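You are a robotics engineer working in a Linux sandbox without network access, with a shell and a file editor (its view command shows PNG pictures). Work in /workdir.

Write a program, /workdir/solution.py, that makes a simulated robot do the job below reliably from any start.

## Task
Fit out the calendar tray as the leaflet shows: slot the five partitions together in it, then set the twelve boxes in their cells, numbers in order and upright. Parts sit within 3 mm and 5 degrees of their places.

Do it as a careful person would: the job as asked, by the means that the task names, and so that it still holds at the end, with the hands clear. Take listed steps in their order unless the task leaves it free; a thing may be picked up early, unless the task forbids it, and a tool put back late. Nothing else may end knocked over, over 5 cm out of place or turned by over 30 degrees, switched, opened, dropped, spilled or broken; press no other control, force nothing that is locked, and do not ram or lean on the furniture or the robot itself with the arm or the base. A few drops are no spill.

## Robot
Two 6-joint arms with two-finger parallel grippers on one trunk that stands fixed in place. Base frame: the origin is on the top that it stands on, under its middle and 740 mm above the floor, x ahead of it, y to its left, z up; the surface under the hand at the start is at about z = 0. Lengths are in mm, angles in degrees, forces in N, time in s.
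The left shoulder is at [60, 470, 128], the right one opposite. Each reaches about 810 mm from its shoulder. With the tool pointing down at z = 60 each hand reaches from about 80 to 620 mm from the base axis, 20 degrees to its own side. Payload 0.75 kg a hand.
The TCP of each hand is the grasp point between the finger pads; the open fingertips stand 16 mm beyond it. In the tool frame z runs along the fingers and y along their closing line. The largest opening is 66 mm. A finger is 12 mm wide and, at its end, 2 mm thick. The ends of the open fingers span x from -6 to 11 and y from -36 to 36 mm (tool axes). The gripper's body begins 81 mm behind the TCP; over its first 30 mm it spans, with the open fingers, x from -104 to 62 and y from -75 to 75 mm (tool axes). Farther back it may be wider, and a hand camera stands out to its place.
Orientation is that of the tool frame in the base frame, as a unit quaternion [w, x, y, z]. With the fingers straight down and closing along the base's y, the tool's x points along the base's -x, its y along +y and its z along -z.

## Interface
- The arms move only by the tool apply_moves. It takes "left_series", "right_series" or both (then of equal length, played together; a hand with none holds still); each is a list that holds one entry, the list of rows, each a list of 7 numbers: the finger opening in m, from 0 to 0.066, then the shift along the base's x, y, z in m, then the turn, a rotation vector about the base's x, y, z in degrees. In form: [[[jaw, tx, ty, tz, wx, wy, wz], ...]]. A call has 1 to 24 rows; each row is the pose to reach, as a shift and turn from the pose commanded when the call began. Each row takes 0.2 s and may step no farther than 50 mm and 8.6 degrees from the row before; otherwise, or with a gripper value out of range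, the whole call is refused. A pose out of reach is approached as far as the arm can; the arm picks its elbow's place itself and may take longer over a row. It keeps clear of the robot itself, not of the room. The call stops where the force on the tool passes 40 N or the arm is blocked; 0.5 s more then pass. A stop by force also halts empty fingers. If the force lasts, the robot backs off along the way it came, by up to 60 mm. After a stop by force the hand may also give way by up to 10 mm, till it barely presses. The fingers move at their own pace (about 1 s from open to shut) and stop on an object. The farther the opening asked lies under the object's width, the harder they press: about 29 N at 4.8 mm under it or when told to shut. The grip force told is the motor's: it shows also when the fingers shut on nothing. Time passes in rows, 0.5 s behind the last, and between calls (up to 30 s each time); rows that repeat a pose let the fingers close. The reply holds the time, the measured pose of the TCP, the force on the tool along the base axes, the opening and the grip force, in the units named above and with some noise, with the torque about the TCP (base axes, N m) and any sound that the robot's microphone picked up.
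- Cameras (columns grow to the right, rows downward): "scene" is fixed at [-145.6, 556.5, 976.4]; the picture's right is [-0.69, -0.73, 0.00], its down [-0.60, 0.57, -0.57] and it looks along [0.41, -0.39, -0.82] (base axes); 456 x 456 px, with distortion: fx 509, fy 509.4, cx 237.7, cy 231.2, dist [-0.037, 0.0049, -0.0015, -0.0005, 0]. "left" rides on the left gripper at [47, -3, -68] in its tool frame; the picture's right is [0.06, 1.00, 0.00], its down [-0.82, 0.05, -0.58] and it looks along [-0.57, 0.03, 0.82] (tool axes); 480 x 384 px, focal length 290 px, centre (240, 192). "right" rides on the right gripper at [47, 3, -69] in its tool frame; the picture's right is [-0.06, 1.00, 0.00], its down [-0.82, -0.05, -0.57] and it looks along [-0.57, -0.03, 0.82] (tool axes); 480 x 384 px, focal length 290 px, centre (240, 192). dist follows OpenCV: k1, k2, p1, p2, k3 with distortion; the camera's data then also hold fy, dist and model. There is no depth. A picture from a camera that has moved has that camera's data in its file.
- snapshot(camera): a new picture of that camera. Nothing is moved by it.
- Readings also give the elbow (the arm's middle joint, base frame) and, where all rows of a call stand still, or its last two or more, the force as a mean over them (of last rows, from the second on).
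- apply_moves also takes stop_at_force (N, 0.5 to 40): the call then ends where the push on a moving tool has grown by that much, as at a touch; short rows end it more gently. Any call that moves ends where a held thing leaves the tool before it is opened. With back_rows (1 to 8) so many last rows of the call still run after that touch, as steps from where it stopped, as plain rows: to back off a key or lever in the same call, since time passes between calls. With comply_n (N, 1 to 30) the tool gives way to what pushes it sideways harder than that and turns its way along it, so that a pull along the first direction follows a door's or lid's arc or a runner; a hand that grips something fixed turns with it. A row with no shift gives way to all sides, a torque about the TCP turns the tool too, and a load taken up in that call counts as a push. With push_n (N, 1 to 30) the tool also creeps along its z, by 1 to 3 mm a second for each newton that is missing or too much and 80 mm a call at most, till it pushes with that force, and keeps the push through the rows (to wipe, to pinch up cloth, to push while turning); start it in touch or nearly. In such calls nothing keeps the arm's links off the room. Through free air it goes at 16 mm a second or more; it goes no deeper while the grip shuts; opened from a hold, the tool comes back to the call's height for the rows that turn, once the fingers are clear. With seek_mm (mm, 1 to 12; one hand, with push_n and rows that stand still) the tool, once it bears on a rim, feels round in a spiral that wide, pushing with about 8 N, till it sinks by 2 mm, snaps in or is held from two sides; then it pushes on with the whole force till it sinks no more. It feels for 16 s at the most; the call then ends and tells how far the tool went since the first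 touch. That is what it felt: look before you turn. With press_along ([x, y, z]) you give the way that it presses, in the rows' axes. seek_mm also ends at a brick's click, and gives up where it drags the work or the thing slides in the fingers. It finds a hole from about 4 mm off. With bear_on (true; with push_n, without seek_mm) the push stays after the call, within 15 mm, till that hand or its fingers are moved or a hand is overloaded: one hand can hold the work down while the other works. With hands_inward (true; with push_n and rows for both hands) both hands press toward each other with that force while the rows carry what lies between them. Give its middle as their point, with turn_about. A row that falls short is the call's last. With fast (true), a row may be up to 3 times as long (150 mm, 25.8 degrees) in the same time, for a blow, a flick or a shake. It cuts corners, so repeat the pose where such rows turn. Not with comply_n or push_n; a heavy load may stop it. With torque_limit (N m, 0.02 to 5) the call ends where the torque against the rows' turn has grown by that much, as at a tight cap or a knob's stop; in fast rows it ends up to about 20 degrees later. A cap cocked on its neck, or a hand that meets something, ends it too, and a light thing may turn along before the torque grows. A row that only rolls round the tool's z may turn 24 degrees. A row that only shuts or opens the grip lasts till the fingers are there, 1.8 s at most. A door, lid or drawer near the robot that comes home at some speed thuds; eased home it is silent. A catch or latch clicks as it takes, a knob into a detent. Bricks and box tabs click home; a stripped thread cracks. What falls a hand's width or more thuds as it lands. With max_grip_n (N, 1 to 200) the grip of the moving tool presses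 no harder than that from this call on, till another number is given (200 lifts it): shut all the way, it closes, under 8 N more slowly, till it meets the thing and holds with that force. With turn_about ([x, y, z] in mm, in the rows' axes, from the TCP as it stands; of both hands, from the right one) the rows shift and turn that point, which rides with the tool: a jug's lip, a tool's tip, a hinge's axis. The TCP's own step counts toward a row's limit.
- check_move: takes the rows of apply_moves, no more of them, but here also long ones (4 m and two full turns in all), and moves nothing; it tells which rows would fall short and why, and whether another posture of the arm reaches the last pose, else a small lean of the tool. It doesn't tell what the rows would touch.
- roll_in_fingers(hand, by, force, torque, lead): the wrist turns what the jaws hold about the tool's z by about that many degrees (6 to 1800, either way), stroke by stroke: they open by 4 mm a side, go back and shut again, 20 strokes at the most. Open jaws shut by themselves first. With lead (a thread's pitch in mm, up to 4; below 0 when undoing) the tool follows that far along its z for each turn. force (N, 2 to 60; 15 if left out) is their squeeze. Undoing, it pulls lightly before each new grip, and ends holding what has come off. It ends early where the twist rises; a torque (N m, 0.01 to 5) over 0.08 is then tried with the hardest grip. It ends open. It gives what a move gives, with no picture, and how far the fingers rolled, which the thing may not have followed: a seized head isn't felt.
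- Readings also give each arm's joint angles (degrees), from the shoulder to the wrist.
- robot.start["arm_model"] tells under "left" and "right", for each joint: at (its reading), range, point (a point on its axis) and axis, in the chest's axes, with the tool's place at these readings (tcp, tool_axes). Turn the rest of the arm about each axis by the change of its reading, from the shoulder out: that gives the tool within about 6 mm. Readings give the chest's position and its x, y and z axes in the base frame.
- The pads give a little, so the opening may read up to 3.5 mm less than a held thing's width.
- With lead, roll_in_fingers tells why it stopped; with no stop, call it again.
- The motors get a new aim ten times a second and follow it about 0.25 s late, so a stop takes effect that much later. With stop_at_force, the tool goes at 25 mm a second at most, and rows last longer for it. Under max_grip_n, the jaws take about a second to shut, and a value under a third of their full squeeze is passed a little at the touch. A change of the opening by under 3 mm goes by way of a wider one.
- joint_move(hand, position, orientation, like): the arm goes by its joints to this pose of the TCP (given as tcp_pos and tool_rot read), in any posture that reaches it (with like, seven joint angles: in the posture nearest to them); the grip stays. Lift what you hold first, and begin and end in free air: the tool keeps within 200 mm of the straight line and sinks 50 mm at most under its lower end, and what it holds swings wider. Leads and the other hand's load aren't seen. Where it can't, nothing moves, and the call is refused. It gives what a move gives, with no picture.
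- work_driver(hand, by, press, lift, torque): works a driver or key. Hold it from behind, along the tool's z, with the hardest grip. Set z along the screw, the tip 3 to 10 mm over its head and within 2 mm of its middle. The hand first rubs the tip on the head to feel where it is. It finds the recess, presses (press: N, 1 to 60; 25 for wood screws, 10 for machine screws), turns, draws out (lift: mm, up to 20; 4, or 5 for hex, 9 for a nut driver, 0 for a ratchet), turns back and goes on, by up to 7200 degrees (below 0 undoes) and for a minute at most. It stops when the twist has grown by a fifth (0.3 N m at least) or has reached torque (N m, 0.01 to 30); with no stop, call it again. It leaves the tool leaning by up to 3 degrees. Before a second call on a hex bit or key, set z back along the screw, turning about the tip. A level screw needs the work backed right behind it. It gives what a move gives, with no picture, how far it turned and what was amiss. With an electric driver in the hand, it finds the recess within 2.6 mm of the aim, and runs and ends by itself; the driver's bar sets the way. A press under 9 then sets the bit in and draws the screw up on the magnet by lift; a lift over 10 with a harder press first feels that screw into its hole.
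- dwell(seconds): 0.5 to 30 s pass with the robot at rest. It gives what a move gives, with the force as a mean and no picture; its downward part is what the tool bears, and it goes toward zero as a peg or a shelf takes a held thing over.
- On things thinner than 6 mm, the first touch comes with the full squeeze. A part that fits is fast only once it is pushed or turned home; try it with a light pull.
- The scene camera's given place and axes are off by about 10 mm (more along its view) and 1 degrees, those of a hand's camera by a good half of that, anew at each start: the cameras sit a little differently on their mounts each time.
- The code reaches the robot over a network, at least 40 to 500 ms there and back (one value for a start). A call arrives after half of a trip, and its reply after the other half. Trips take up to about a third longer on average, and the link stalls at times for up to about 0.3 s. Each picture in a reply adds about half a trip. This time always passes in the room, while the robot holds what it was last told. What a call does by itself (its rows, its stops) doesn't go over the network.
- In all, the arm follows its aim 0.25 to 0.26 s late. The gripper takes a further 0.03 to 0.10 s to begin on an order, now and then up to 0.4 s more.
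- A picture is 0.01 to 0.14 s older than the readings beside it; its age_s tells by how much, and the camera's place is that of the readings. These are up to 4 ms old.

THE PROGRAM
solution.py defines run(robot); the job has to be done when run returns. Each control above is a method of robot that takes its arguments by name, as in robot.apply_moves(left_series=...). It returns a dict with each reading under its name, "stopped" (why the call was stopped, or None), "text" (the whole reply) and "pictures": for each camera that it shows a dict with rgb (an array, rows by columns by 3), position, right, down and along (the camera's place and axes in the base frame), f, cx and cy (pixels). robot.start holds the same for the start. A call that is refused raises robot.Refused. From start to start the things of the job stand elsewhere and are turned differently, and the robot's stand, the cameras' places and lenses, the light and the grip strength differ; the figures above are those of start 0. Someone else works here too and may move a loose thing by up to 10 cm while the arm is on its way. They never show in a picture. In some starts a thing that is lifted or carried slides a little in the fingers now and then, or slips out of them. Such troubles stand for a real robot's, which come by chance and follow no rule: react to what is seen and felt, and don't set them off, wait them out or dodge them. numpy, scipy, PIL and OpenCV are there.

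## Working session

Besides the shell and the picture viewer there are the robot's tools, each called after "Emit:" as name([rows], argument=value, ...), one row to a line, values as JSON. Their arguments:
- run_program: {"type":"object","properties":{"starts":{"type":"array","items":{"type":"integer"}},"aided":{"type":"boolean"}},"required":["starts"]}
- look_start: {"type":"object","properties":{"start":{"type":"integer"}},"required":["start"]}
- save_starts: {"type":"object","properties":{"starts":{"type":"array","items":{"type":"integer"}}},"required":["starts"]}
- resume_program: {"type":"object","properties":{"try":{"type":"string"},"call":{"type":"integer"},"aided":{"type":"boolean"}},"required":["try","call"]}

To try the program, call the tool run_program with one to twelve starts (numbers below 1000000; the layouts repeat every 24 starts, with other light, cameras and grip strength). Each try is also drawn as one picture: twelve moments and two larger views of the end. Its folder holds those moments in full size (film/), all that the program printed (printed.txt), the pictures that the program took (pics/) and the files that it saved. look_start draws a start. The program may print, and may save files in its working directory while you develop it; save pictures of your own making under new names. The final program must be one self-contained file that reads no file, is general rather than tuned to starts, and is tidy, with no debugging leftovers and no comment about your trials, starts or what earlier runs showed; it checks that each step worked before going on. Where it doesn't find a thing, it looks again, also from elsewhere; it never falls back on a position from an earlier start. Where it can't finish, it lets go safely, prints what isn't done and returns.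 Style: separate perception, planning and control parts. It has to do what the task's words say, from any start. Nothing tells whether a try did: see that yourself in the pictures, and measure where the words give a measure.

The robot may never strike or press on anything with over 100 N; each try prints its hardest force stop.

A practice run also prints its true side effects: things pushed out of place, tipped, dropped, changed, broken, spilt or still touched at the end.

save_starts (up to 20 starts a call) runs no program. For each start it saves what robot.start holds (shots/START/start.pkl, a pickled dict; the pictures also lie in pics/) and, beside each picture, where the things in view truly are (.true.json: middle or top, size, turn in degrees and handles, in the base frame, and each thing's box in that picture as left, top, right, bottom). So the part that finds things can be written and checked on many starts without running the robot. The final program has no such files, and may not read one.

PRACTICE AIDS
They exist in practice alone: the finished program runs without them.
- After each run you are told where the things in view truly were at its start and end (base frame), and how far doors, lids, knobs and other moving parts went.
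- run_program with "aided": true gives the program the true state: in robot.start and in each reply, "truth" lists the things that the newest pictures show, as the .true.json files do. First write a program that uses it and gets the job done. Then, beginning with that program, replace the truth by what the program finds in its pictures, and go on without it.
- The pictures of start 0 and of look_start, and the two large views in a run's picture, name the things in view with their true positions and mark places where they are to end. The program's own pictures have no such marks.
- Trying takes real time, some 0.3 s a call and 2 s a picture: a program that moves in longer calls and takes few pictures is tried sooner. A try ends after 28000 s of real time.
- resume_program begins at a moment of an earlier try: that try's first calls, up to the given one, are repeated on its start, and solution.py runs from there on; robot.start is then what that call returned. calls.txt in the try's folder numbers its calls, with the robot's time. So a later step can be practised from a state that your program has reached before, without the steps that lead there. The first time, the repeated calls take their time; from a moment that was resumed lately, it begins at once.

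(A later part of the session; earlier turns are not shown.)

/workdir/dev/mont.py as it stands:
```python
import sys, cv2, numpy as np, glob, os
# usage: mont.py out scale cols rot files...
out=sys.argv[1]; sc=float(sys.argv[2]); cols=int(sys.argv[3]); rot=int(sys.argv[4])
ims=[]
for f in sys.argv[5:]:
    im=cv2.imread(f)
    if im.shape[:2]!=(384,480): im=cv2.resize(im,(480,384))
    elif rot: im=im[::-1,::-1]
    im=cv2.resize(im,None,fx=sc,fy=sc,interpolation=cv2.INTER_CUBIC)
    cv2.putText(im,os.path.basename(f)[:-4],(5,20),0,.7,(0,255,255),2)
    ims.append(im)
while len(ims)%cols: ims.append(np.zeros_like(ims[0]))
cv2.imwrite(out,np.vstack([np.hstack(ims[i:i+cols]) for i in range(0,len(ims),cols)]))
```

```bash
cd /workdir; cat > dev/kin.py <<'E'
import numpy as np
from scipy.spatial.transform import Rotation as Rot
IDX=[0,1,3,4,5,6]
def fk(m,q,jac=False):
    T=np.eye(4);ax_=[];pt_=[]
    for i,qq in zip(IDX,q):
        ax=np.array(m['axis'][i]);ax=ax/np.linalg.norm(ax);p=np.array(m['point'][i])+[0,0,128]
        ax_.append(T[:3,:3]@ax);pt_.append(T[:3,:3]@p+T[:3,3])
        R=Rot.from_rotvec(ax*np.radians(qq-m['at'][i])).as_matrix()
        A=np.eye(4);A[:3,:3]=R;A[:3,3]=p-R@p
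        T=T@A
    E=np.eye(4);E[:3,:3]=Rot.from_matrix(np.array(m['tool_axes']).T).as_matrix();E[:3,3]=np.array(m['tcp'])+[0,0,128]
    T=T@E
    if jac: return T,np.array([np.r_[np.cross(a,T[:3,3]-p)*np.pi/180,a] for a,p in zip(ax_,pt_)]).T
    return T
def ik(m,p,R,q):
    q=np.array(q,float)
    for i in range(20):
        T,J=fk(m,q,True)
        e=np.r_[p-T[:3,3],Rot.from_matrix(R@T[:3,:3].T).as_rotvec(degrees=True)]
        q+=np.linalg.solve(J,e)
        if np.abs(e).max()<1e-4: break
    return q
E
cat > dev/t2.py <<'E'
import pickle
exec(open('dev/base.py').read());exec(open('dev/kin.py').read())
np.set_printoptions(linewidth=200,suppress=True,precision=2)
L=pickle.load(open('runs/005_start0/log.pkl','rb'))
m=L[0][1]['arm_model']['right']
pq=None
for tag,r,cmd in L[1:128]:
    if 'left_tcp_pos' not in r: continue
    q=np.array(r['right_joint angles'])[IDX]
    qc=ik(m,*cmd['right'],q)
    if pq is None: pq=q;pc=qc
    print(tag[:5],'%6.1f'%r['time_s'],' '.join('%6.2f'%x for x in qc-pc),'|',' '.join('%5.1f'%x for x in q-pq),'|',' '.join('%6.2f'%x for x in q-qc),'|',np.array(r['right_tcp_pos'])-cmd['right'][0])
    pq=q;pc=qc
E
python3 dev/t2.py
```

```text
move    1.7   0.00   0.00   0.00   0.00   0.00   0.00 |   0.0   0.0   0.0   0.0   0.0   0.0 |  -0.03  -0.02   0.09  -0.01  -0.03   0.02 | [ 0.2 -0.3 -0.2]
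move    4.3   6.09  -4.36  24.82   0.00 -21.27 -38.80 |   5.4  -3.3  24.7   1.0 -20.7 -39.4 |  -0.72   1.05  -0.03   0.99   0.54  -0.58 | [ 1.2 -3.1 -8.8]
dwell    6.1   0.00   0.00  -0.00  -0.00   0.00   0.00 |   0.0  -0.1   0.1   0.0   0.0   0.0 |  -0.72   0.95   0.07   0.99   0.54  -0.58 | [ 1.  -3.2 -8.7]
dwell    8.0   0.00   0.00   0.00   0.00   0.00   0.00 |   0.0   0.0   0.0   0.0   0.0   0.0 |  -0.72   0.95   0.07   0.99   0.54  -0.58 | [ 0.8 -3.2 -8.5]
dwell    9.7   0.00   0.00  -0.00  -0.00   0.00   0.00 |   0.0  -0.1   0.1   0.0   0.0   0.0 |  -0.72   0.85   0.17   0.99   0.54  -0.58 | [ 0.7 -3.3 -8.3]
step   10.9  -0.20   0.22  -0.36  -0.00   0.14  -0.20 |   0.0   0.0   0.0   0.0   0.0  -0.2 |  -0.52   0.63   0.53   0.99   0.40  -0.58 | [-1.3 -3.3 -8. ]
step   12.1  -0.20   0.22  -0.36  -0.00   0.14  -0.20 |   0.0  -0.1   0.0   0.0   0.0   0.0 |  -0.32   0.31   0.89   0.99   0.25  -0.37 | [-3.1 -3.4 -7.7]
step   13.4  -0.20   0.22  -0.37  -0.00   0.15  -0.20 |  -0.2   0.0  -0.1   0.0   0.0  -0.1 |  -0.32   0.09   1.16   0.99   0.11  -0.27 | [-3.5 -4.2 -7.3]
step   14.6  -0.20   0.22  -0.37  -0.00   0.15  -0.20 |  -0.1   0.0  -0.4   0.0   0.0  -0.1 |  -0.22  -0.14   1.13   0.99  -0.04  -0.17 | [-3.4 -3.2 -4.8]
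step   15.8  -0.20   0.23  -0.38  -0.00   0.15  -0.20 |  -0.2   0.0  -0.7   0.0   0.3  -0.2 |  -0.22  -0.36   0.81   0.99   0.11  -0.17 | [-3.4 -2.4 -1.3]
step   16.9  -0.20   0.23  -0.38  -0.00   0.15  -0.20 |  -0.2   0.0  -0.2   0.0   0.0  -0.2 |  -0.22  -0.59   0.99   0.99  -0.05  -0.17 | [-3.  -2.7 -0.6]
step   18.1  -0.20   0.23  -0.39  -0.00   0.16  -0.20 |  -0.2   0.0  -0.4   0.0   0.1  -0.2 |  -0.22  -0.82   0.98   0.99  -0.10  -0.18 | [-2.9 -3.   1.7]
step   19.3  -0.20   0.23  -0.39  -0.00   0.16  -0.20 |  -0.2   0.1  -0.4   0.0   0.2  -0.2 |  -0.22  -0.96   0.97   0.99  -0.06  -0.18 | [-3.1 -2.6  3.5]
step   20.6  -0.20   0.24  -0.40  -0.00   0.16  -0.20 |  -0.3   0.2  -0.4   0.0   0.2  -0.3 |  -0.33  -0.99   0.97   0.99  -0.02  -0.28 | [-2.6 -3.   4. ]
step   21.8  -0.20   0.24  -0.40  -0.00   0.16  -0.20 |   0.0   0.2  -0.5   0.0   0.2   0.0 |  -0.13  -1.03   0.87   0.99   0.02  -0.09 | [-3.5 -2.3  4. ]
step   23.0   0.20  -0.24   0.40   0.00  -0.16   0.20 |  -0.1   0.1  -0.1   0.0   0.1   0.0 |  -0.43  -0.69   0.37   0.99   0.28  -0.28 | [-1.3 -2.3  4.2]
step   24.2   0.20  -0.24   0.40   0.00  -0.16   0.20 |   0.1   0.0   0.2   0.0  -0.1   0.0 |  -0.52  -0.46   0.17   0.99   0.34  -0.48 | [ 0.3 -2.3  3.2]
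step   25.4   0.20  -0.23   0.39   0.00  -0.16   0.20 |   0.2   0.0   0.1   0.0   0.0   0.2 |  -0.52  -0.22  -0.12   0.99   0.50  -0.48 | [ 0.4 -1.6  2.8]
step   26.6   0.20  -0.23   0.39   0.00  -0.16   0.20 |   0.2   0.0   0.4   0.0  -0.1   0.2 |  -0.52   0.01  -0.11   0.99   0.55  -0.47 | [ 0.4 -1.9  0.7]
step   27.8   0.20  -0.23   0.38   0.00  -0.15   0.20 |   0.2   0.0   0.5   0.0  -0.2   0.2 |  -0.52   0.24   0.01   0.99   0.51  -0.47 | [ 0.4 -2.1 -1.8]
step   29.0   0.20  -0.23   0.38   0.00  -0.15   0.20 |   0.3   0.0   0.3   0.0  -0.1   0.3 |  -0.42   0.46  -0.07   0.99   0.56  -0.37 | [-0.5 -1.6 -3.3]
step   30.2   0.20  -0.22   0.37   0.00  -0.15   0.20 |   0.1  -0.1   0.7   0.0  -0.4   0.1 |  -0.52   0.59   0.26   0.99   0.31  -0.47 | [ 0.1 -2.5 -6.6]
step   31.4   0.20  -0.22   0.37   0.00  -0.15   0.20 |   0.2   0.0   0.4   0.0  -0.1   0.2 |  -0.52   0.81   0.29   0.99   0.35  -0.47 | [-0.3 -2.8 -8.3]
step   32.6   0.20  -0.22   0.36   0.00  -0.14   0.20 |   0.2   0.0   0.2   0.0  -0.1   0.1 |  -0.52   1.03   0.13   0.99   0.40  -0.58 | [ 0.3 -2.2 -9.1]
step   33.8   0.20  -0.22   0.36   0.00  -0.14   0.20 |   0.2  -0.1   0.5   0.0  -0.2   0.2 |  -0.52   1.15   0.27   0.99   0.34  -0.58 | [  0.   -2.8 -11.2]
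step   35.0   0.11   0.39  -0.64   0.00   0.25   0.11 |   0.1  -0.1  -0.1   0.0   0.0   0.2 |  -0.53   0.66   0.81   0.99   0.08  -0.49 | [ -0.8  -4.1 -10.5]
step   36.1   0.11   0.39  -0.65   0.00   0.26   0.11 |   0.1   0.0  -0.2  -0.1   0.0   0.1 |  -0.55   0.27   1.26   0.89  -0.17  -0.50 | [-0.9 -4.8 -8.9]
step   37.4   0.11   0.40  -0.66   0.00   0.26   0.11 |   0.2   0.0  -0.9   0.0   0.3   0.2 |  -0.46  -0.13   1.02   0.89  -0.14  -0.42 | [-0.9 -3.9 -4.4]
step   38.6   0.11   0.40  -0.67   0.00   0.27   0.11 |   0.0   0.0  -0.8   0.0   0.4   0.0 |  -0.57  -0.53   0.89   0.89  -0.01  -0.53 | [-0.4 -3.9 -0.5]
step   39.8   0.11   0.40  -0.68   0.00   0.27   0.11 |   0.1   0.0  -0.4   0.0   0.1   0.1 |  -0.58  -0.93   1.17   0.89  -0.18  -0.54 | [-0.3 -4.7  1.8]
step   41.0   0.11   0.41  -0.69   0.00   0.28   0.11 |   0.1   0.3  -0.9   0.0   0.4   0.2 |  -0.59  -1.04   0.95   0.89  -0.06  -0.45 | [-0.1 -4.1  3.8]
step   42.2   0.11   0.41  -0.69   0.00   0.28   0.11 |   0.2   0.3  -0.4   0.0   0.2   0.1 |  -0.50  -1.15   1.25   0.89  -0.14  -0.45 | [-0.9 -4.5  4.1]
step   43.4   0.11   0.42  -0.70   0.00   0.29   0.11 |   0.1   0.4  -0.9   0.0   0.4   0.2 |  -0.50  -1.17   1.05   0.89  -0.03  -0.36 | [-1.  -3.9  4.9]
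step   44.6   0.11   0.42  -0.71   0.00   0.29   0.11 |   0.1   0.6  -1.1   0.0   0.4   0.0 |  -0.51  -0.99   0.67   0.89   0.08  -0.47 | [-0.3 -3.8  4.8]
step   45.8   0.11   0.43  -0.73   0.00   0.30   0.11 |   0.1   0.1   0.0   0.0   0.0   0.1 |  -0.52  -1.32   1.39   0.89  -0.22  -0.47 | [-1.2 -4.8  4.1]
step   47.1  -0.11  -0.43   0.73  -0.00  -0.30  -0.11 |   0.0   0.1  -0.1   0.0   0.1   0.0 |  -0.41  -0.79   0.57   0.89   0.18  -0.37 | [-1.2 -2.6  4.1]
step   48.3  -0.11  -0.42   0.71  -0.00  -0.29  -0.11 |   0.0   0.0   0.2   0.0  -0.1   0.0 |  -0.30  -0.37   0.05   0.89   0.37  -0.26 | [-1.4 -0.8  3.1]
step   49.5  -0.11  -0.42   0.70  -0.00  -0.29  -0.11 |   0.1   0.0   0.8   0.0  -0.4   0.0 |  -0.10   0.05   0.15   0.89   0.26  -0.15 | [-2.6 -0.9 -1.4]
step   50.7  -0.11  -0.41   0.69  -0.00  -0.28  -0.11 |  -0.1   0.0   0.5   0.0  -0.2   0.0 |  -0.09   0.46  -0.05   0.89   0.34  -0.05 | [-3.   0.3 -3.7]
step   52.0  -0.11  -0.41   0.69  -0.00  -0.28  -0.11 |  -0.1  -0.1   0.8   0.0  -0.2  -0.1 |  -0.08   0.77   0.07   0.89   0.42  -0.04 | [-2.8 -0.5 -7.5]
step   53.1  -0.11  -0.40   0.68  -0.00  -0.27  -0.11 |  -0.2   0.0   0.3   0.0  -0.1  -0.1 |  -0.17   1.17  -0.31   0.89   0.59  -0.03 | [-2.1 -0.2 -8.8]
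step   54.4  -0.11  -0.40   0.67  -0.00  -0.27  -0.11 |   0.0  -0.2   0.8   0.0  -0.4  -0.1 |  -0.06   1.37  -0.18   0.89   0.46  -0.02 | [ -2.6   0.  -11.6]
step   55.6  -0.11  -0.40   0.66  -0.00  -0.26  -0.11 |  -0.2  -0.4   0.6   0.0  -0.1  -0.1 |  -0.15   1.37  -0.24   0.89   0.63  -0.00 | [ -2.2   0.  -10.8]
step   56.8  -0.11  -0.39   0.65  -0.00  -0.26  -0.11 |  -0.1  -0.3   0.6   0.0  -0.4  -0.2 |  -0.13   1.46  -0.29   0.89   0.48  -0.09 | [ -1.7   0.  -11. ]
step   58.0  -0.11  -0.39   0.64  -0.00  -0.25  -0.11 |  -0.1  -0.4   0.6   0.0  -0.2  -0.1 |  -0.12   1.45  -0.33   0.89   0.54  -0.08 | [ -2.    0.4 -10.7]
step   59.2   0.00  -0.05  -0.30  -0.00   0.35   0.00 |   0.0  -0.2   0.1   0.0   0.0   0.0 |  -0.12   1.30   0.07   0.89   0.19  -0.08 | [ -2.    0.1 -11.8]
step   60.5   0.00  -0.05  -0.31  -0.00   0.35   0.00 |   0.0   0.0   0.0   0.0   0.1   0.0 |  -0.12   1.35   0.38   0.89  -0.07  -0.08 | [ -2.1  -0.2 -13.1]
step   61.7   0.00  -0.04  -0.31  -0.00   0.35   0.00 |  -0.1  -0.1  -0.1   0.0   0.4   0.0 |  -0.22   1.29   0.59   0.89  -0.02  -0.08 | [ -2.4  -1.5 -14.2]
step   62.9   0.00  -0.04  -0.31  -0.00   0.36   0.00 |   0.0  -0.1  -0.4   0.0   0.6  -0.1 |  -0.22   1.23   0.50   0.89   0.22  -0.18 | [ -2.2  -1.9 -13.5]
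step   64.1   0.00  -0.04  -0.32  -0.00   0.36   0.00 |   0.0  -0.1  -0.1   0.0   0.3   0.0 |  -0.22   1.17   0.72   0.89   0.17  -0.18 | [ -2.4  -2.6 -13.9]
step   65.3   0.00  -0.04  -0.32  -0.00   0.36   0.00 |  -0.1   0.0  -0.3   0.0   0.3   0.0 |  -0.32   1.21   0.74   0.89   0.11  -0.18 | [ -2.1  -2.2 -13.6]
step   66.5   0.00  -0.03  -0.33  -0.00   0.36   0.00 |   0.0  -0.1  -0.6   0.0   0.5   0.0 |  -0.32   1.14   0.47   0.89   0.24  -0.18 | [ -1.8  -1.9 -12.6]
step   67.7   0.00  -0.03  -0.33  -0.00   0.36   0.00 |   0.0   0.0  -0.3   0.0   0.4   0.0 |  -0.32   1.17   0.50   0.89   0.28  -0.18 | [ -1.9  -2.3 -12.7]
step   69.0   0.00  -0.03  -0.34  -0.00   0.36   0.00 |   0.0   0.0  -0.1   0.0   0.3   0.0 |  -0.32   1.20   0.74   0.89   0.22  -0.18 | [ -2.   -2.6 -13.3]
step   70.3   0.00  -0.03  -0.34  -0.00   0.37   0.00 |   0.0  -0.1  -0.7   0.0   0.5   0.0 |  -0.32   1.13   0.38   0.89   0.35  -0.18 | [ -1.5  -1.5 -11.5]
step   71.5  -0.00   0.03   0.34   0.00  -0.37  -0.00 |   0.0   0.0  -0.1   0.0  -0.1   0.0 |  -0.32   1.10  -0.06   0.89   0.62  -0.18 | [-1.3 -1.3 -9.1]
step   72.7  -0.00   0.03   0.34   0.00  -0.36  -0.00 |   0.0  -0.1   0.4   0.0  -0.4   0.0 |  -0.32   0.97   0.00   0.89   0.58  -0.18 | [-1.4 -1.3 -8.8]
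step   73.9  -0.00   0.03   0.33   0.00  -0.36  -0.00 |   0.0   0.0   0.3   0.0  -0.4   0.0 |  -0.32   0.94  -0.03   0.89   0.54  -0.18 | [-1.  -1.  -7.5]
step   75.1  -0.00   0.03   0.33   0.00  -0.36  -0.00 |   0.0   0.0   0.3   0.0  -0.4   0.0 |  -0.32   0.91  -0.06   0.89   0.51  -0.18 | [-1.1 -1.  -7.3]
step   76.3  -0.00   0.04   0.32   0.00  -0.36  -0.00 |   0.0  -0.1   0.1   0.0  -0.2   0.0 |  -0.32   0.77  -0.28   0.89   0.67  -0.18 | [-0.9 -0.6 -5.5]
step   77.5  -0.00   0.04   0.32   0.00  -0.36  -0.00 |   0.0   0.0   0.4   0.0  -0.5   0.0 |  -0.32   0.73  -0.20   0.89   0.52  -0.18 | [-0.9 -0.7 -5.2]
step   78.8  -0.00   0.04   0.31   0.00  -0.36  -0.00 |   0.0   0.0   0.2   0.0  -0.2   0.0 |  -0.32   0.69  -0.31   0.89   0.68  -0.18 | [-0.9 -0.8 -4. ]
step   80.0  -0.00   0.04   0.31   0.00  -0.35  -0.00 |   0.0   0.0   0.6   0.0  -0.5   0.0 |  -0.32   0.65  -0.02   0.89   0.53  -0.18 | [-1.3 -1.6 -5.2]
step   81.2  -0.00   0.05   0.31   0.00  -0.35  -0.00 |   0.0  -0.1   0.1   0.0  -0.2   0.0 |  -0.32   0.50  -0.23   0.89   0.69  -0.18 | [-1.  -1.2 -3.2]
step   82.3  -0.00   0.05   0.30   0.00  -0.35  -0.00 |   0.0   0.0   0.4   0.0  -0.5   0.0 |  -0.32   0.45  -0.13   0.89   0.54  -0.18 | [-0.8 -0.8 -3.2]
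rand   83.6   0.64   1.47  -0.36   0.19  -3.04   0.91 |   0.4   0.2   0.0   0.1  -3.0   0.3 |  -0.56  -0.82   0.23   0.79   0.58  -0.79 | [ 0.85 -3.81  6.18]
dwell   85.4  -0.00   0.00  -0.00  -0.00   0.00   0.00 |   0.0   0.0   0.1   0.0  -0.3   0.0 |  -0.56  -0.82   0.33   0.79   0.28  -0.79 | [ 0.75 -2.91  5.88]
rand   86.6  -0.53  -1.66   3.41   0.44  -0.64  -0.23 |  -0.3   0.0   2.9   0.5  -0.4   0.0 |  -0.33   0.84  -0.18   0.85   0.52  -0.56 | [-0.68 -1.19 -5.93]
rand   87.6   0.92  -0.53   0.25  -1.88   0.88   1.50 |   0.6  -0.3   0.5  -1.5   0.4   1.2 |  -0.65   1.06   0.07   1.23   0.03  -0.86 | [ 1.1  -1.1  -9.42]
rand   90.0  -1.07  -1.31  -2.73   2.94   3.08  -2.55 |  -0.7  -1.1  -2.1   2.7   3.0  -2.0 |  -0.28   1.27   0.70   0.99  -0.05  -0.30 | [ -2.01  -1.76 -14.02]
rand   91.7   1.96   5.02  -5.66  -1.98   3.39   1.20 |   1.7   2.7  -5.5  -1.8   3.2   1.0 |  -0.54  -1.05   0.86   1.17  -0.24  -0.51 | [-0.62 -2.7   4.52]
rand   93.0  -3.35  -4.83   7.95  -1.32  -5.46  -2.60 |  -2.7  -2.5   6.6  -1.6  -4.2  -2.1 |   0.11   1.28  -0.49   0.89   1.02  -0.01 | [-4.42  1.11 -8.46]
dwell   94.8   0.00   0.00   0.00  -0.00   0.00  -0.00 |   0.0   0.0   0.0   0.0  -0.1   0.0 |   0.11   1.28  -0.49   0.89   0.92  -0.01 | [-4.42  0.81 -8.36]
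rand   96.4   0.71   0.50  -2.63   1.66   2.87   0.03 |   0.0  -0.1  -1.6   1.7   2.2  -0.4 |  -0.60   0.68   0.54   0.93   0.25  -0.44 | [-0.09 -3.4  -8.7 ]
rand   98.0  -0.11   4.73  -7.55   0.39   4.50   2.13 |   0.1   2.8  -6.7   0.4   3.7   2.1 |  -0.39  -1.25   1.39   0.94  -0.55  -0.47 | [-1.99 -3.1   3.89]
rand   99.4   0.71  -0.47   0.27  -1.30  -1.80   1.50 |   0.7   0.3  -1.1  -1.3  -0.6   1.6 |  -0.40  -0.48   0.02   0.93   0.65  -0.37 | [-0.76 -2.84  4.2 ]
rand  100.9   0.06   0.99   1.75   0.76  -1.14  -3.17 |   0.0   0.8   1.4   0.6  -1.2  -2.8 |  -0.46  -0.67  -0.32   0.77   0.58  -0.00 | [ 0.4  -0.97  7.84]
rand  102.2   1.04  -5.07   4.92   0.26  -0.69   4.14 |   1.2  -2.8   4.9   0.1  -1.0   3.6 |  -0.30   1.60  -0.35   0.61   0.27  -0.54 | [  0.08   0.43 -11.84]
dwell  104.0   0.00   0.00  -0.00  -0.00   0.00   0.00 |   0.1  -0.1   0.1   0.0  -0.1   0.0 |  -0.20   1.50  -0.25   0.61   0.17  -0.54 | [ -0.12   0.33 -11.64]
rand  106.4  -1.45   3.47  -5.69  -0.74   0.72  -4.38 |  -1.4   0.8  -4.3  -0.4   0.4  -3.9 |  -0.14  -1.17   1.14   0.95  -0.15  -0.06 | [-3.87 -2.7   3.83]
rand  107.5  -0.84  -3.26   5.76  -0.55  -0.52   1.03 |  -1.0  -0.3   3.7  -0.2   0.2   0.2 |  -0.30   1.79  -0.92   1.30   0.57  -0.88 | [ -0.54   2.52 -10.26]
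rand  109.2   2.43   0.34   4.18   0.39  -4.73   3.30 |   2.4  -0.7   5.3  -0.1  -4.8   3.4 |  -0.33   0.75   0.21   0.81   0.50  -0.78 | [-1.16 -2.49 -7.47]
rand  110.2  -0.83   2.21  -7.40   1.87   5.45  -3.14 |  -0.6   0.3  -6.8   1.8   5.3  -2.3 |  -0.10  -1.15   0.80   0.73   0.35   0.05 | [-3.11 -3.06  5.78]
rand  111.9   0.27  -3.25   8.02  -1.12  -7.97   1.84 |  -0.1  -0.9   7.0  -0.8  -7.4   1.1 |  -0.47   1.19  -0.22   1.05   0.92  -0.69 | [-0.75 -2.21 -8.99]
dwell  113.7   0.00  -0.00   0.00  -0.00   0.00   0.00 |   0.0  -0.1   0.2  -0.1  -0.3   0.0 |  -0.47   1.09  -0.02   0.95   0.62  -0.69 | [-0.85 -2.41 -8.89]
rand  115.0   1.08   3.16  -8.13  -1.16   8.30   0.51 |   1.2   1.1  -7.3  -1.3   7.6   0.9 |  -0.35  -0.97   0.81   0.81  -0.08  -0.30 | [-1.23 -2.99  4.26]
rand  116.2  -1.33  -2.20   2.82   1.09  -2.77  -1.52 |  -1.1   0.0   2.1   1.1  -2.5  -1.3 |  -0.12   1.24   0.09   0.82   0.19  -0.08 | [ -1.98   0.   -10.69]
rand  117.2   0.83  -1.78   6.11  -0.99  -2.98   0.48 |   0.5  -1.8   5.8  -0.7  -2.7   0.1 |  -0.45   1.22  -0.23   1.11   0.47  -0.46 | [-0.69 -1.3  -9.41]
rand  119.0  -2.11   5.42 -11.69   2.66   6.49  -2.80 |  -1.8   3.3 -11.1   2.2   6.3  -2.4 |  -0.14  -0.90   0.37   0.65   0.27  -0.06 | [-2.44 -1.73  5.82]
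rand  121.4   2.54  -3.10   8.31  -2.31  -4.43   2.33 |   2.0  -1.0   8.0  -1.9  -4.2   1.3 |  -0.68   1.20   0.05   1.06   0.50  -1.09 | [  0.89  -3.35 -10.78]
dwell  123.2  -0.00  -0.00   0.00   0.00  -0.00  -0.00 |   0.0   0.0   0.1   0.0   0.0   0.0 |  -0.68   1.20   0.15   1.06   0.50  -1.09 | [  0.69  -3.45 -10.58]
rand  124.4  -2.56   0.10   0.22   1.27  -3.43  -0.79 |  -2.2  -0.2   0.4   1.1  -3.5  -0.3 |  -0.32   0.90   0.33   0.89   0.43  -0.60 | [-1.46 -2.77 -9.57]
rand  126.1   3.01   0.40  -0.90  -1.75   2.19   1.09 |   2.8  -0.1   0.0  -1.6   1.5   1.3 |  -0.53   0.40   1.24   1.05  -0.26  -0.38 | [-1.73 -4.41 -9.83]
rand  127.5  -2.97   1.52  -5.45   0.54   3.60  -1.30 |  -2.7   0.4  -6.7   0.3   4.6  -1.2 |  -0.26  -0.72  -0.02   0.81   0.75  -0.28 | [-1.64 -2.26  6.59]
rand  129.1   2.58   0.57  -1.33   0.87   1.97   2.57 |   2.5   0.1  -0.4   0.6   1.3   2.5 |  -0.34  -1.19   0.91   0.54   0.07  -0.36 | [-0.64 -4.05  5.75]
rand  131.1  -2.56  -6.63  12.42  -0.02  -8.61  -4.06 |  -2.4  -4.2  11.2   0.4  -8.0  -4.2 |  -0.17   1.24  -0.31   0.96   0.68  -0.50 | [-2.21  0.1  -8.91]
dwell  132.8   0.00   0.00  -0.00  -0.00   0.00   0.00 |   0.0  -0.1   0.1   0.0   0.0   0.0 |  -0.17   1.14  -0.21   0.96   0.68  -0.50 | [-2.21 -0.2  -8.71]
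rand  133.9   1.94   7.33  -9.31   1.18   5.67   3.77 |   1.4   5.1  -8.2   1.0   5.0   3.5 |  -0.72  -1.09   0.90   0.78   0.02  -0.76 | [ 1.62 -4.65  5.5 ]
rand  135.4  -1.06  -0.24  -3.15  -0.75   2.74   0.00 |  -0.7   0.3  -3.4  -0.4   2.9   0.2 |  -0.35  -0.55   0.65   1.13   0.18  -0.57 | [-2.37 -1.98  1.49]
rand  136.8   0.55  -2.28   6.71  -0.97  -4.32  -0.82 |   0.2  -0.7   6.2  -1.0  -4.1  -0.6 |  -0.70   1.03   0.14   1.10   0.40  -0.35 | [ 1.14 -3.01 -9.33]
rand  139.0   0.02   1.13  -5.37  -0.23   2.38  -1.56 |   0.2   0.0  -4.5  -0.4   1.9  -1.5 |  -0.52  -0.10   1.01   0.93  -0.08  -0.29 | [-0.85 -3.94 -4.07]
rand  140.8   1.31  -1.10   2.94   1.16  -1.99   1.88 |   1.4  -0.1   2.3   0.9  -1.6   1.6 |  -0.43   0.90   0.37   0.67   0.31  -0.58 | [ 0.54 -2.99 -9.7 ]
dwell  142.7   0.00   0.00   0.00   0.00   0.00   0.00 |   0.0   0.0   0.0   0.0   0.0   0.0 |  -0.43   0.90   0.37   0.67   0.31  -0.58 | [ 0.24 -3.09 -9.6 ]
rand  144.0  -0.95   0.94  -1.72   0.35   3.74   0.88 |  -0.7   0.0  -1.4   0.6   3.5   0.7 |  -0.18  -0.04   0.69   0.91   0.06  -0.75 | [-2.9  -1.74 -2.82]
rand  145.7   1.52  -0.88   3.16  -3.26  -3.81   1.79 |   1.3  -0.1   3.0  -3.3  -3.8   1.8 |  -0.40   0.74   0.53   0.87   0.08  -0.74 | [-1.22 -2.32 -8.99]
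rand  146.8  -3.36  -1.93  -0.74   4.24   1.19  -5.81 |  -3.0  -1.6  -0.4   4.2   1.2  -5.3 |  -0.04   1.07   0.86   0.83   0.08  -0.23 | [ -3.91  -1.93 -13.42]
rand  149.0  -0.50   0.06   4.73  -3.66  -4.18   0.26 |  -0.7  -0.1   3.8  -3.5  -3.7  -0.2 |  -0.24   0.91  -0.07   0.99   0.57  -0.68 | [-1.86 -1.18 -7.44]
rand  151.0   1.44  -0.79   1.40   2.72  -0.80   0.94 |   1.1  -0.7   1.7   2.5  -1.0   1.1 |  -0.57   1.00   0.23   0.77   0.37  -0.52 | [ 0.77 -3.55 -9.63]
dwell  152.8   0.00   0.00  -0.00  -0.00   0.00   0.00 |   0.0  -0.1   0.1   0.0   0.0   0.0 |  -0.57   0.90   0.33   0.77   0.37  -0.52 | [ 0.57 -3.65 -9.53]
rand  154.2   1.35   2.73  -4.82  -2.95   2.17   3.91 |   1.3   0.4  -3.7  -2.6   1.4   3.4 |  -0.62  -1.43   1.45   1.12  -0.40  -1.03 | [-0.98 -4.96  4.51]
rand  156.5  -0.27  -1.75  -1.31  -0.10   3.24  -3.35 |   0.0   0.0  -1.9  -0.3   3.5  -2.6 |  -0.35   0.33   0.85   0.93  -0.14  -0.28 | [-1.64 -2.4  -7.54]
rand  157.9   1.62   2.22  -2.93   0.43   0.91   3.32 |   1.6   0.9  -2.8   0.3   0.8   3.2 |  -0.37  -1.00   0.98   0.79  -0.26  -0.40 | [-0.79 -3.1   3.2 ]
rand  160.2  -4.43  -1.05   5.63   2.91  -5.73  -3.69 |  -4.1   0.0   5.1   2.7  -5.3  -3.3 |  -0.04   0.06   0.45   0.58   0.18  -0.01 | [-2.63 -1.16 -3.06]
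rand  161.6   1.76  -3.71   2.87  -2.71   0.73  -0.57 |   1.3  -2.9   3.1  -2.3   0.0  -0.9 |  -0.50   0.87   0.68   1.00  -0.56  -0.34 | [  0.42  -1.36 -10.65]
dwell  163.4   0.00   0.00  -0.00  -0.00   0.00   0.00 |   0.0  -0.1   0.1   0.0   0.0   0.0 |  -0.50   0.77   0.78   1.00  -0.56  -0.34 | [  0.12  -1.66 -10.45]
rand  164.6  -0.01   6.04 -10.27  -0.91   5.85   2.89 |   0.0   3.7  -9.1  -0.9   5.7   2.6 |  -0.49  -1.57   1.96   1.00  -0.71  -0.63 | [-2.26 -4.91  3.11]
rand  166.6   0.76  -0.64   3.04   1.25  -4.40   0.34 |   0.8   0.3   1.2   0.8  -3.4   0.5 |  -0.45  -0.63   0.11   0.56   0.29  -0.47 | [ 1.03 -2.41  4.82]
rand  167.9  -0.83  -1.06   0.88   1.18   2.30  -4.17 |  -0.8   0.0   0.8   1.7   2.0  -4.0 |  -0.42   0.42   0.03   1.08  -0.01  -0.30 | [-0.31  0.08 -3.87]
rand  169.4  -1.93  -2.11   4.13   0.43  -2.40   0.87 |  -1.8  -1.6   4.7   0.3  -2.3   0.4 |  -0.29   0.93   0.60   0.94   0.09  -0.77 | [ -2.02  -2.08 -10.97]
rand  171.4   1.90   4.16  -8.03  -2.95   4.50   2.29 |   1.5   2.2  -7.9  -2.7   4.4   2.5 |  -0.69  -1.03   0.73   1.20  -0.01  -0.57 | [ 0.09 -3.37  5.15]
dwell  173.1  -0.00  -0.00   0.00   0.00  -0.00  -0.00 |   0.0   0.0  -0.1   0.0   0.0   0.0 |  -0.69  -1.03   0.63   1.20  -0.01  -0.57 | [ 0.09 -3.07  5.35]
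rand  175.1  -2.05  -2.60   5.59   2.00  -1.86  -1.51 |  -1.5  -0.2   4.8   1.5  -1.2  -1.3 |  -0.14   1.37  -0.17   0.70   0.65  -0.36 | [ -1.81  -0.98 -10.78]
rand  176.4   3.20  -4.06   5.39   0.16  -4.65   2.25 |   2.9  -4.0   5.0   0.3  -4.6   1.8 |  -0.44   1.43  -0.56   0.84   0.70  -0.81 | [ 0.6  -0.15 -9.19]
rand  178.3  -2.24   0.87  -2.72  -0.18   1.57  -3.60 |  -1.8  -0.1  -0.9  -0.1   0.6  -2.7 |   0.00   0.46   1.27   0.92  -0.27   0.10 | [ -4.38  -2.4  -10.79]
rand  179.6   1.96   2.16  -1.89   0.55   1.68   3.54 |   1.5   0.8  -2.3   0.3   1.8   3.0 |  -0.46  -0.90   0.86   0.68  -0.15  -0.45 | [ 0.1  -3.62  3.03]
move  181.2  -0.73   0.75  -1.11  -0.11   0.21  -1.87 |  -0.5   0.7  -0.9   0.1   0.1  -1.4 |  -0.22  -0.95   1.07   0.89  -0.26   0.02 | [-2.8 -2.2  2.8]
```

```bash
cd /workdir; P=runs/005_start0/pics; python3 dev/mont.py view/a.png 2 2 1 $P/158_right.png $P/160_right.png $P/162_right.png $P/164_right.png;  python3 dev/mont.py view/b.png 1.3 3 1 $P/185_right.png $P/189_right.png $P/193_right.png $P/198_right.png $P/201_right.png $P/203_right.png $P/206_right.png $P/208_right.png $P/212_right.png
```

```text
(no output)
```

View /workdir/view/a.png

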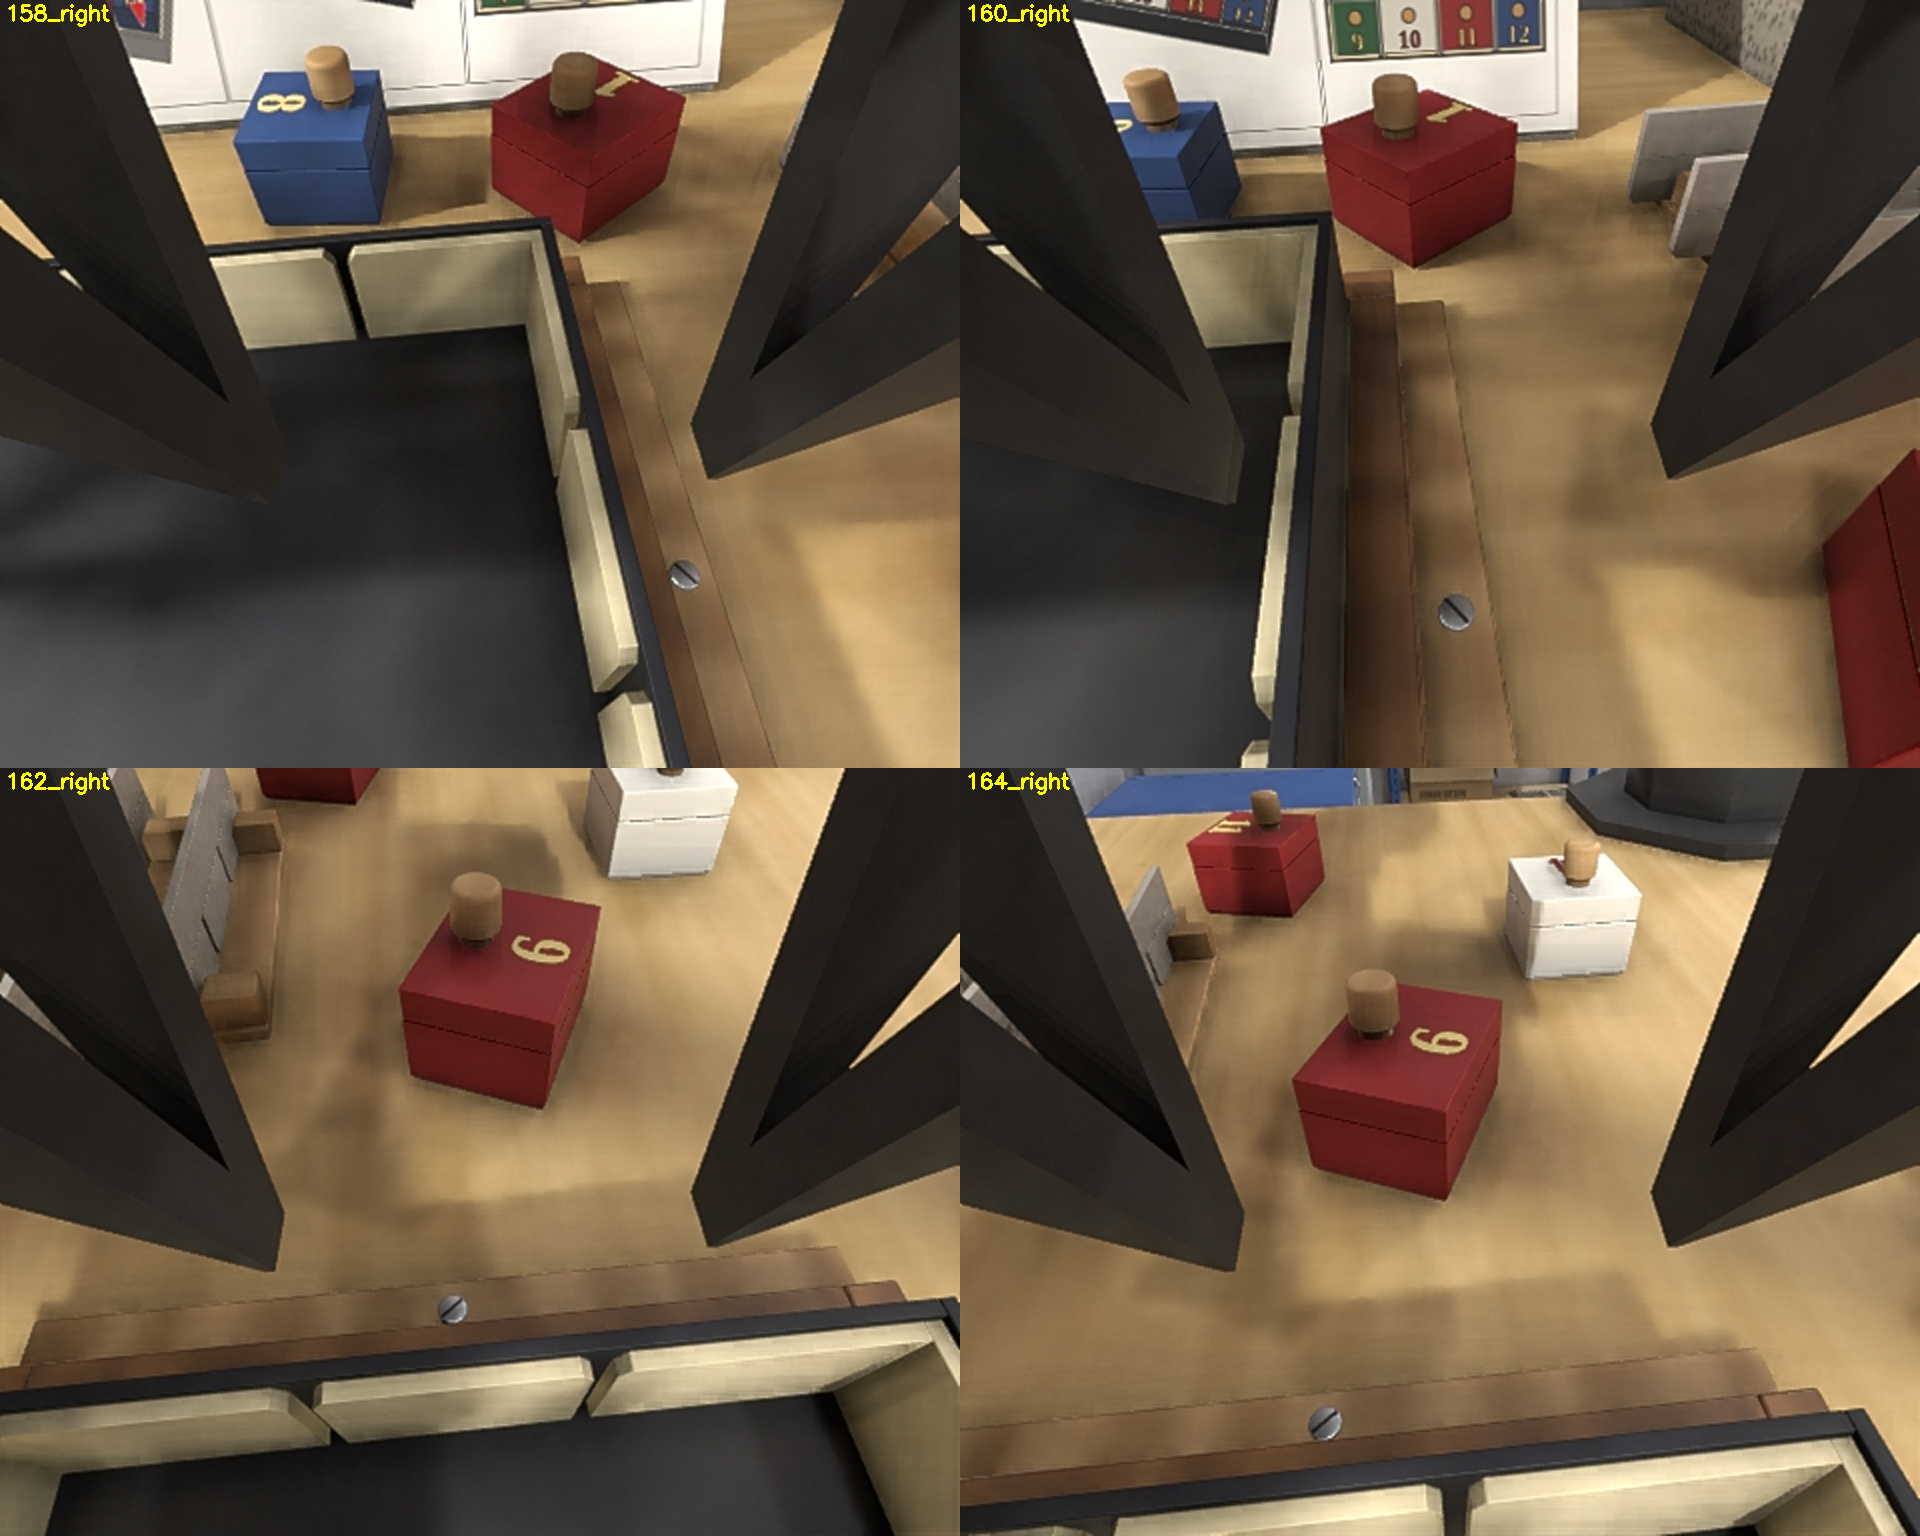

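View /workdir/view/b.png

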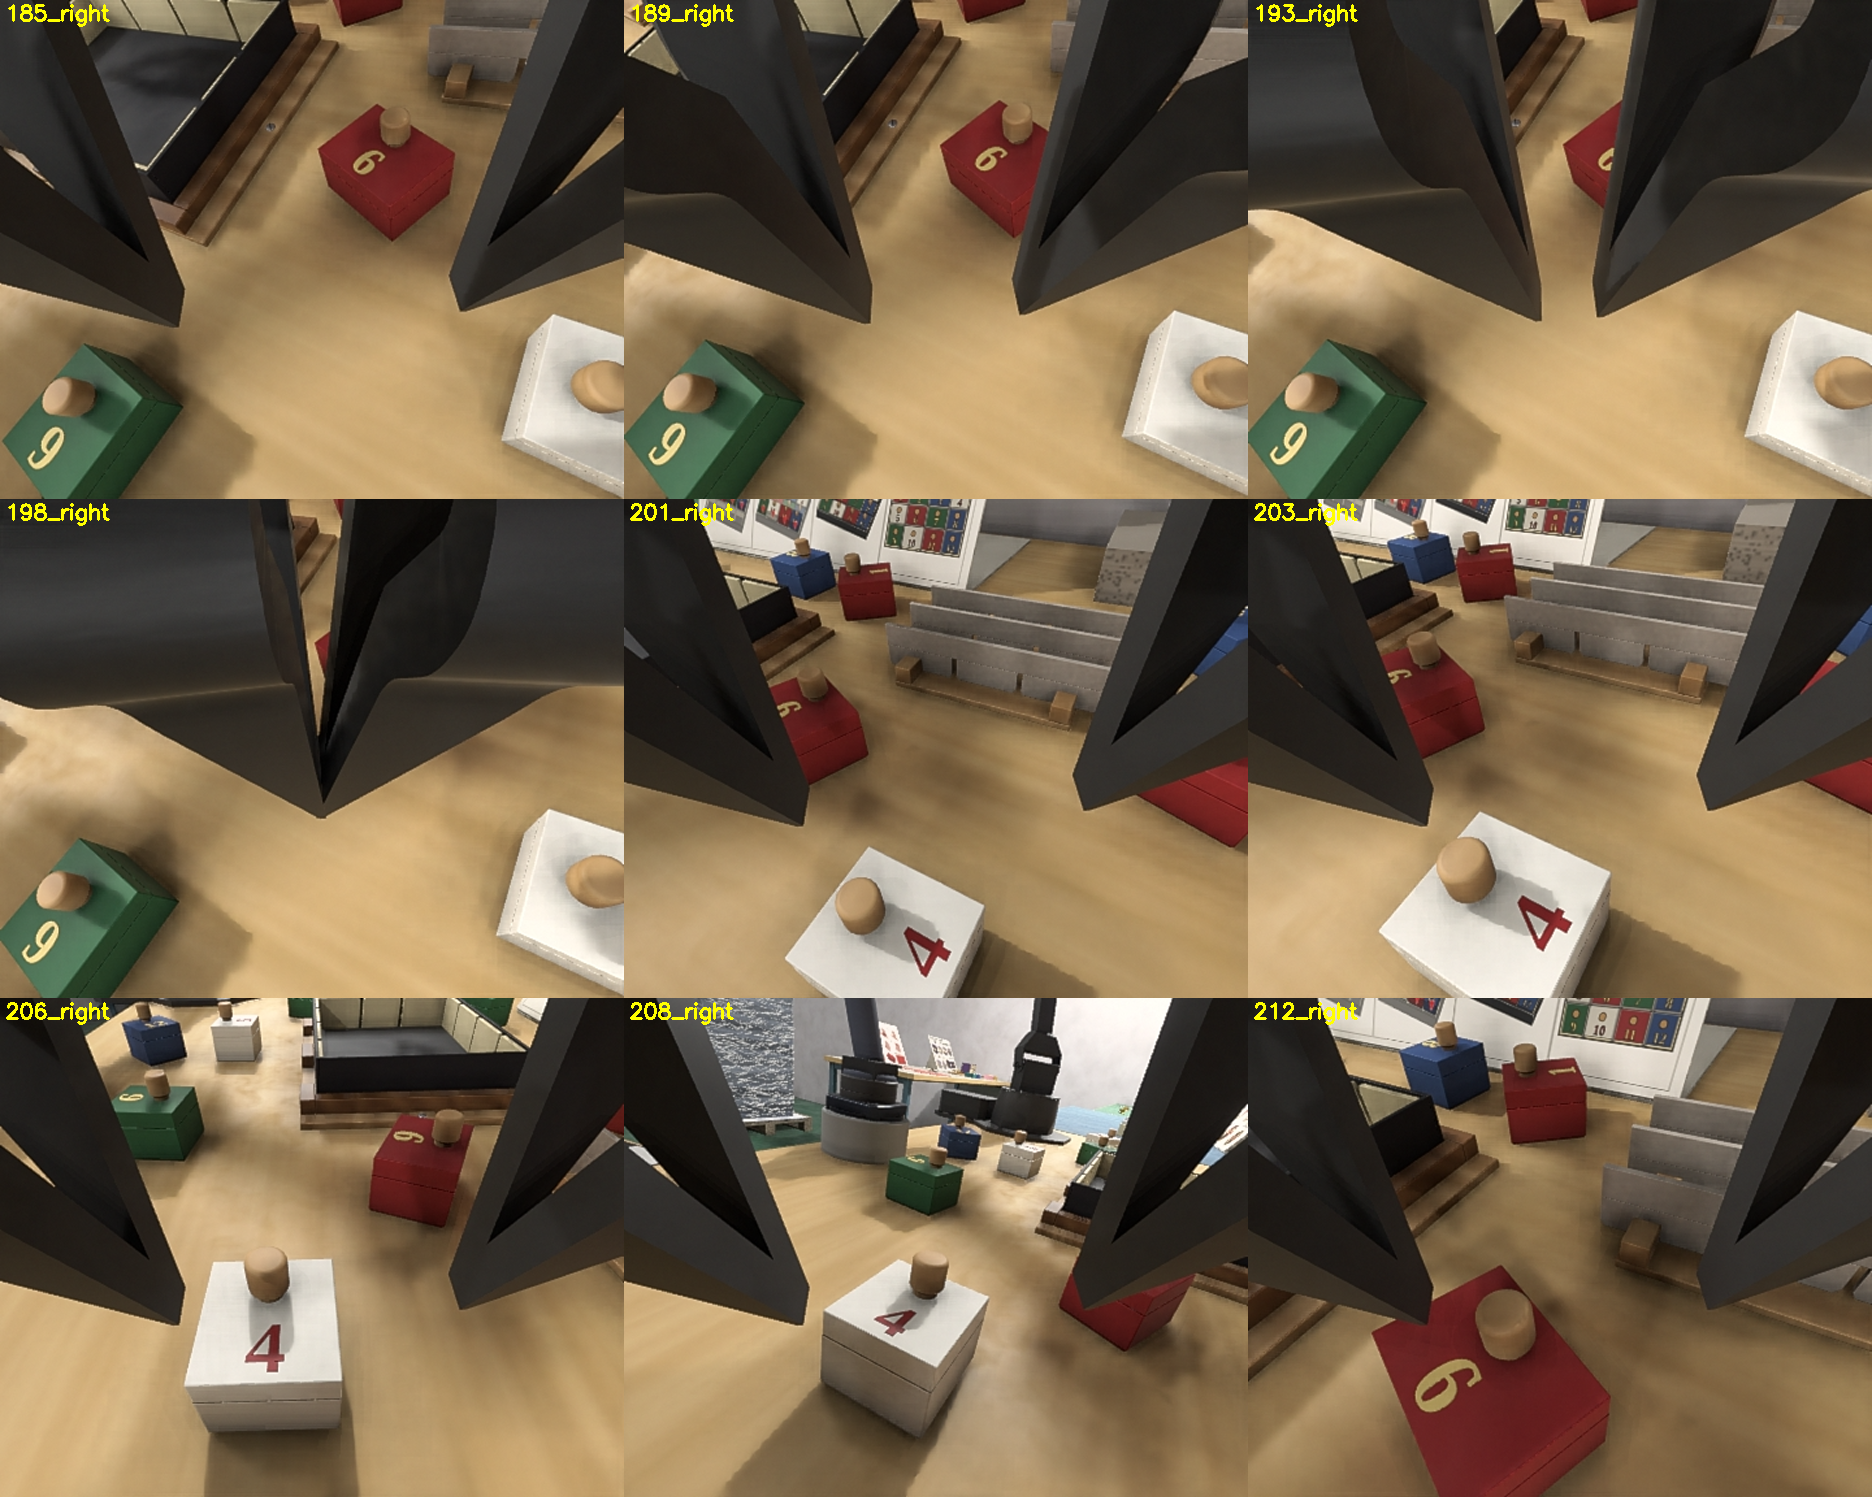

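```bash
cd /workdir; cat > dev/crop.py <<'E'
import sys, cv2, numpy as np
# crop.py out scale cols file:x0,y0,w,h ...   (coordinates in the picture turned by 180 deg)
out=sys.argv[1]; sc=int(sys.argv[2]); cols=int(sys.argv[3]); ims=[]
for a in sys.argv[4:]:
    f,b=a.split(':'); x,y,w,h=map(int,b.split(','))
    im=cv2.imread(f)[::-1,::-1][y:y+h,x:x+w]
    im=(255*(im/255.)**0.75).astype(np.uint8)
    im=cv2.resize(im,None,fx=sc,fy=sc,interpolation=cv2.INTER_NEAREST)
    ims.append(im)
while len(ims)%cols: ims.append(np.zeros_like(ims[0]))
cv2.imwrite(out,np.vstack([np.hstack(ims[i:i+cols]) for i in range(0,len(ims),cols)]))
E
P=runs/005_start0/pics; Q=runs/004_start0/pics; python3 dev/crop.py view/a.png 5 3 $P/158_right.png:140,95,100,90 $P/158_right.png:260,295,100,89 $P/162_right.png:260,260,100,90 $P/162_right.png:200,45,100,90 $Q/037_left.png:190,90,100,90 $Q/030_right.png:190,170,100,90 2>&1 || python3 dev/crop.py view/a.png 5 3 $P/158_right.png:140,95,100,90 $P/158_right.png:260,294,100,90 $P/162_right.png:260,260,100,90 $P/162_right.png:200,45,100,90 $Q/037_left.png:190,100,100,90 $Q/030_right.png:190,170,100,90
```

```text
Traceback (most recent call last):
  File "/workdir/dev/crop.py", line 11, in <module>
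    cv2.imwrite(out,np.vstack([np.hstack(ims[i:i+cols]) for i in range(0,len(ims),cols)]))
                               ~~~~~~~~~^^^^^^^^^^^^^^^
ValueError: all the input array dimensions except for the concatenation axis must match exactly, but along dimension 0, the array at index 0 has size 450 and the array at index 1 has size 445
```

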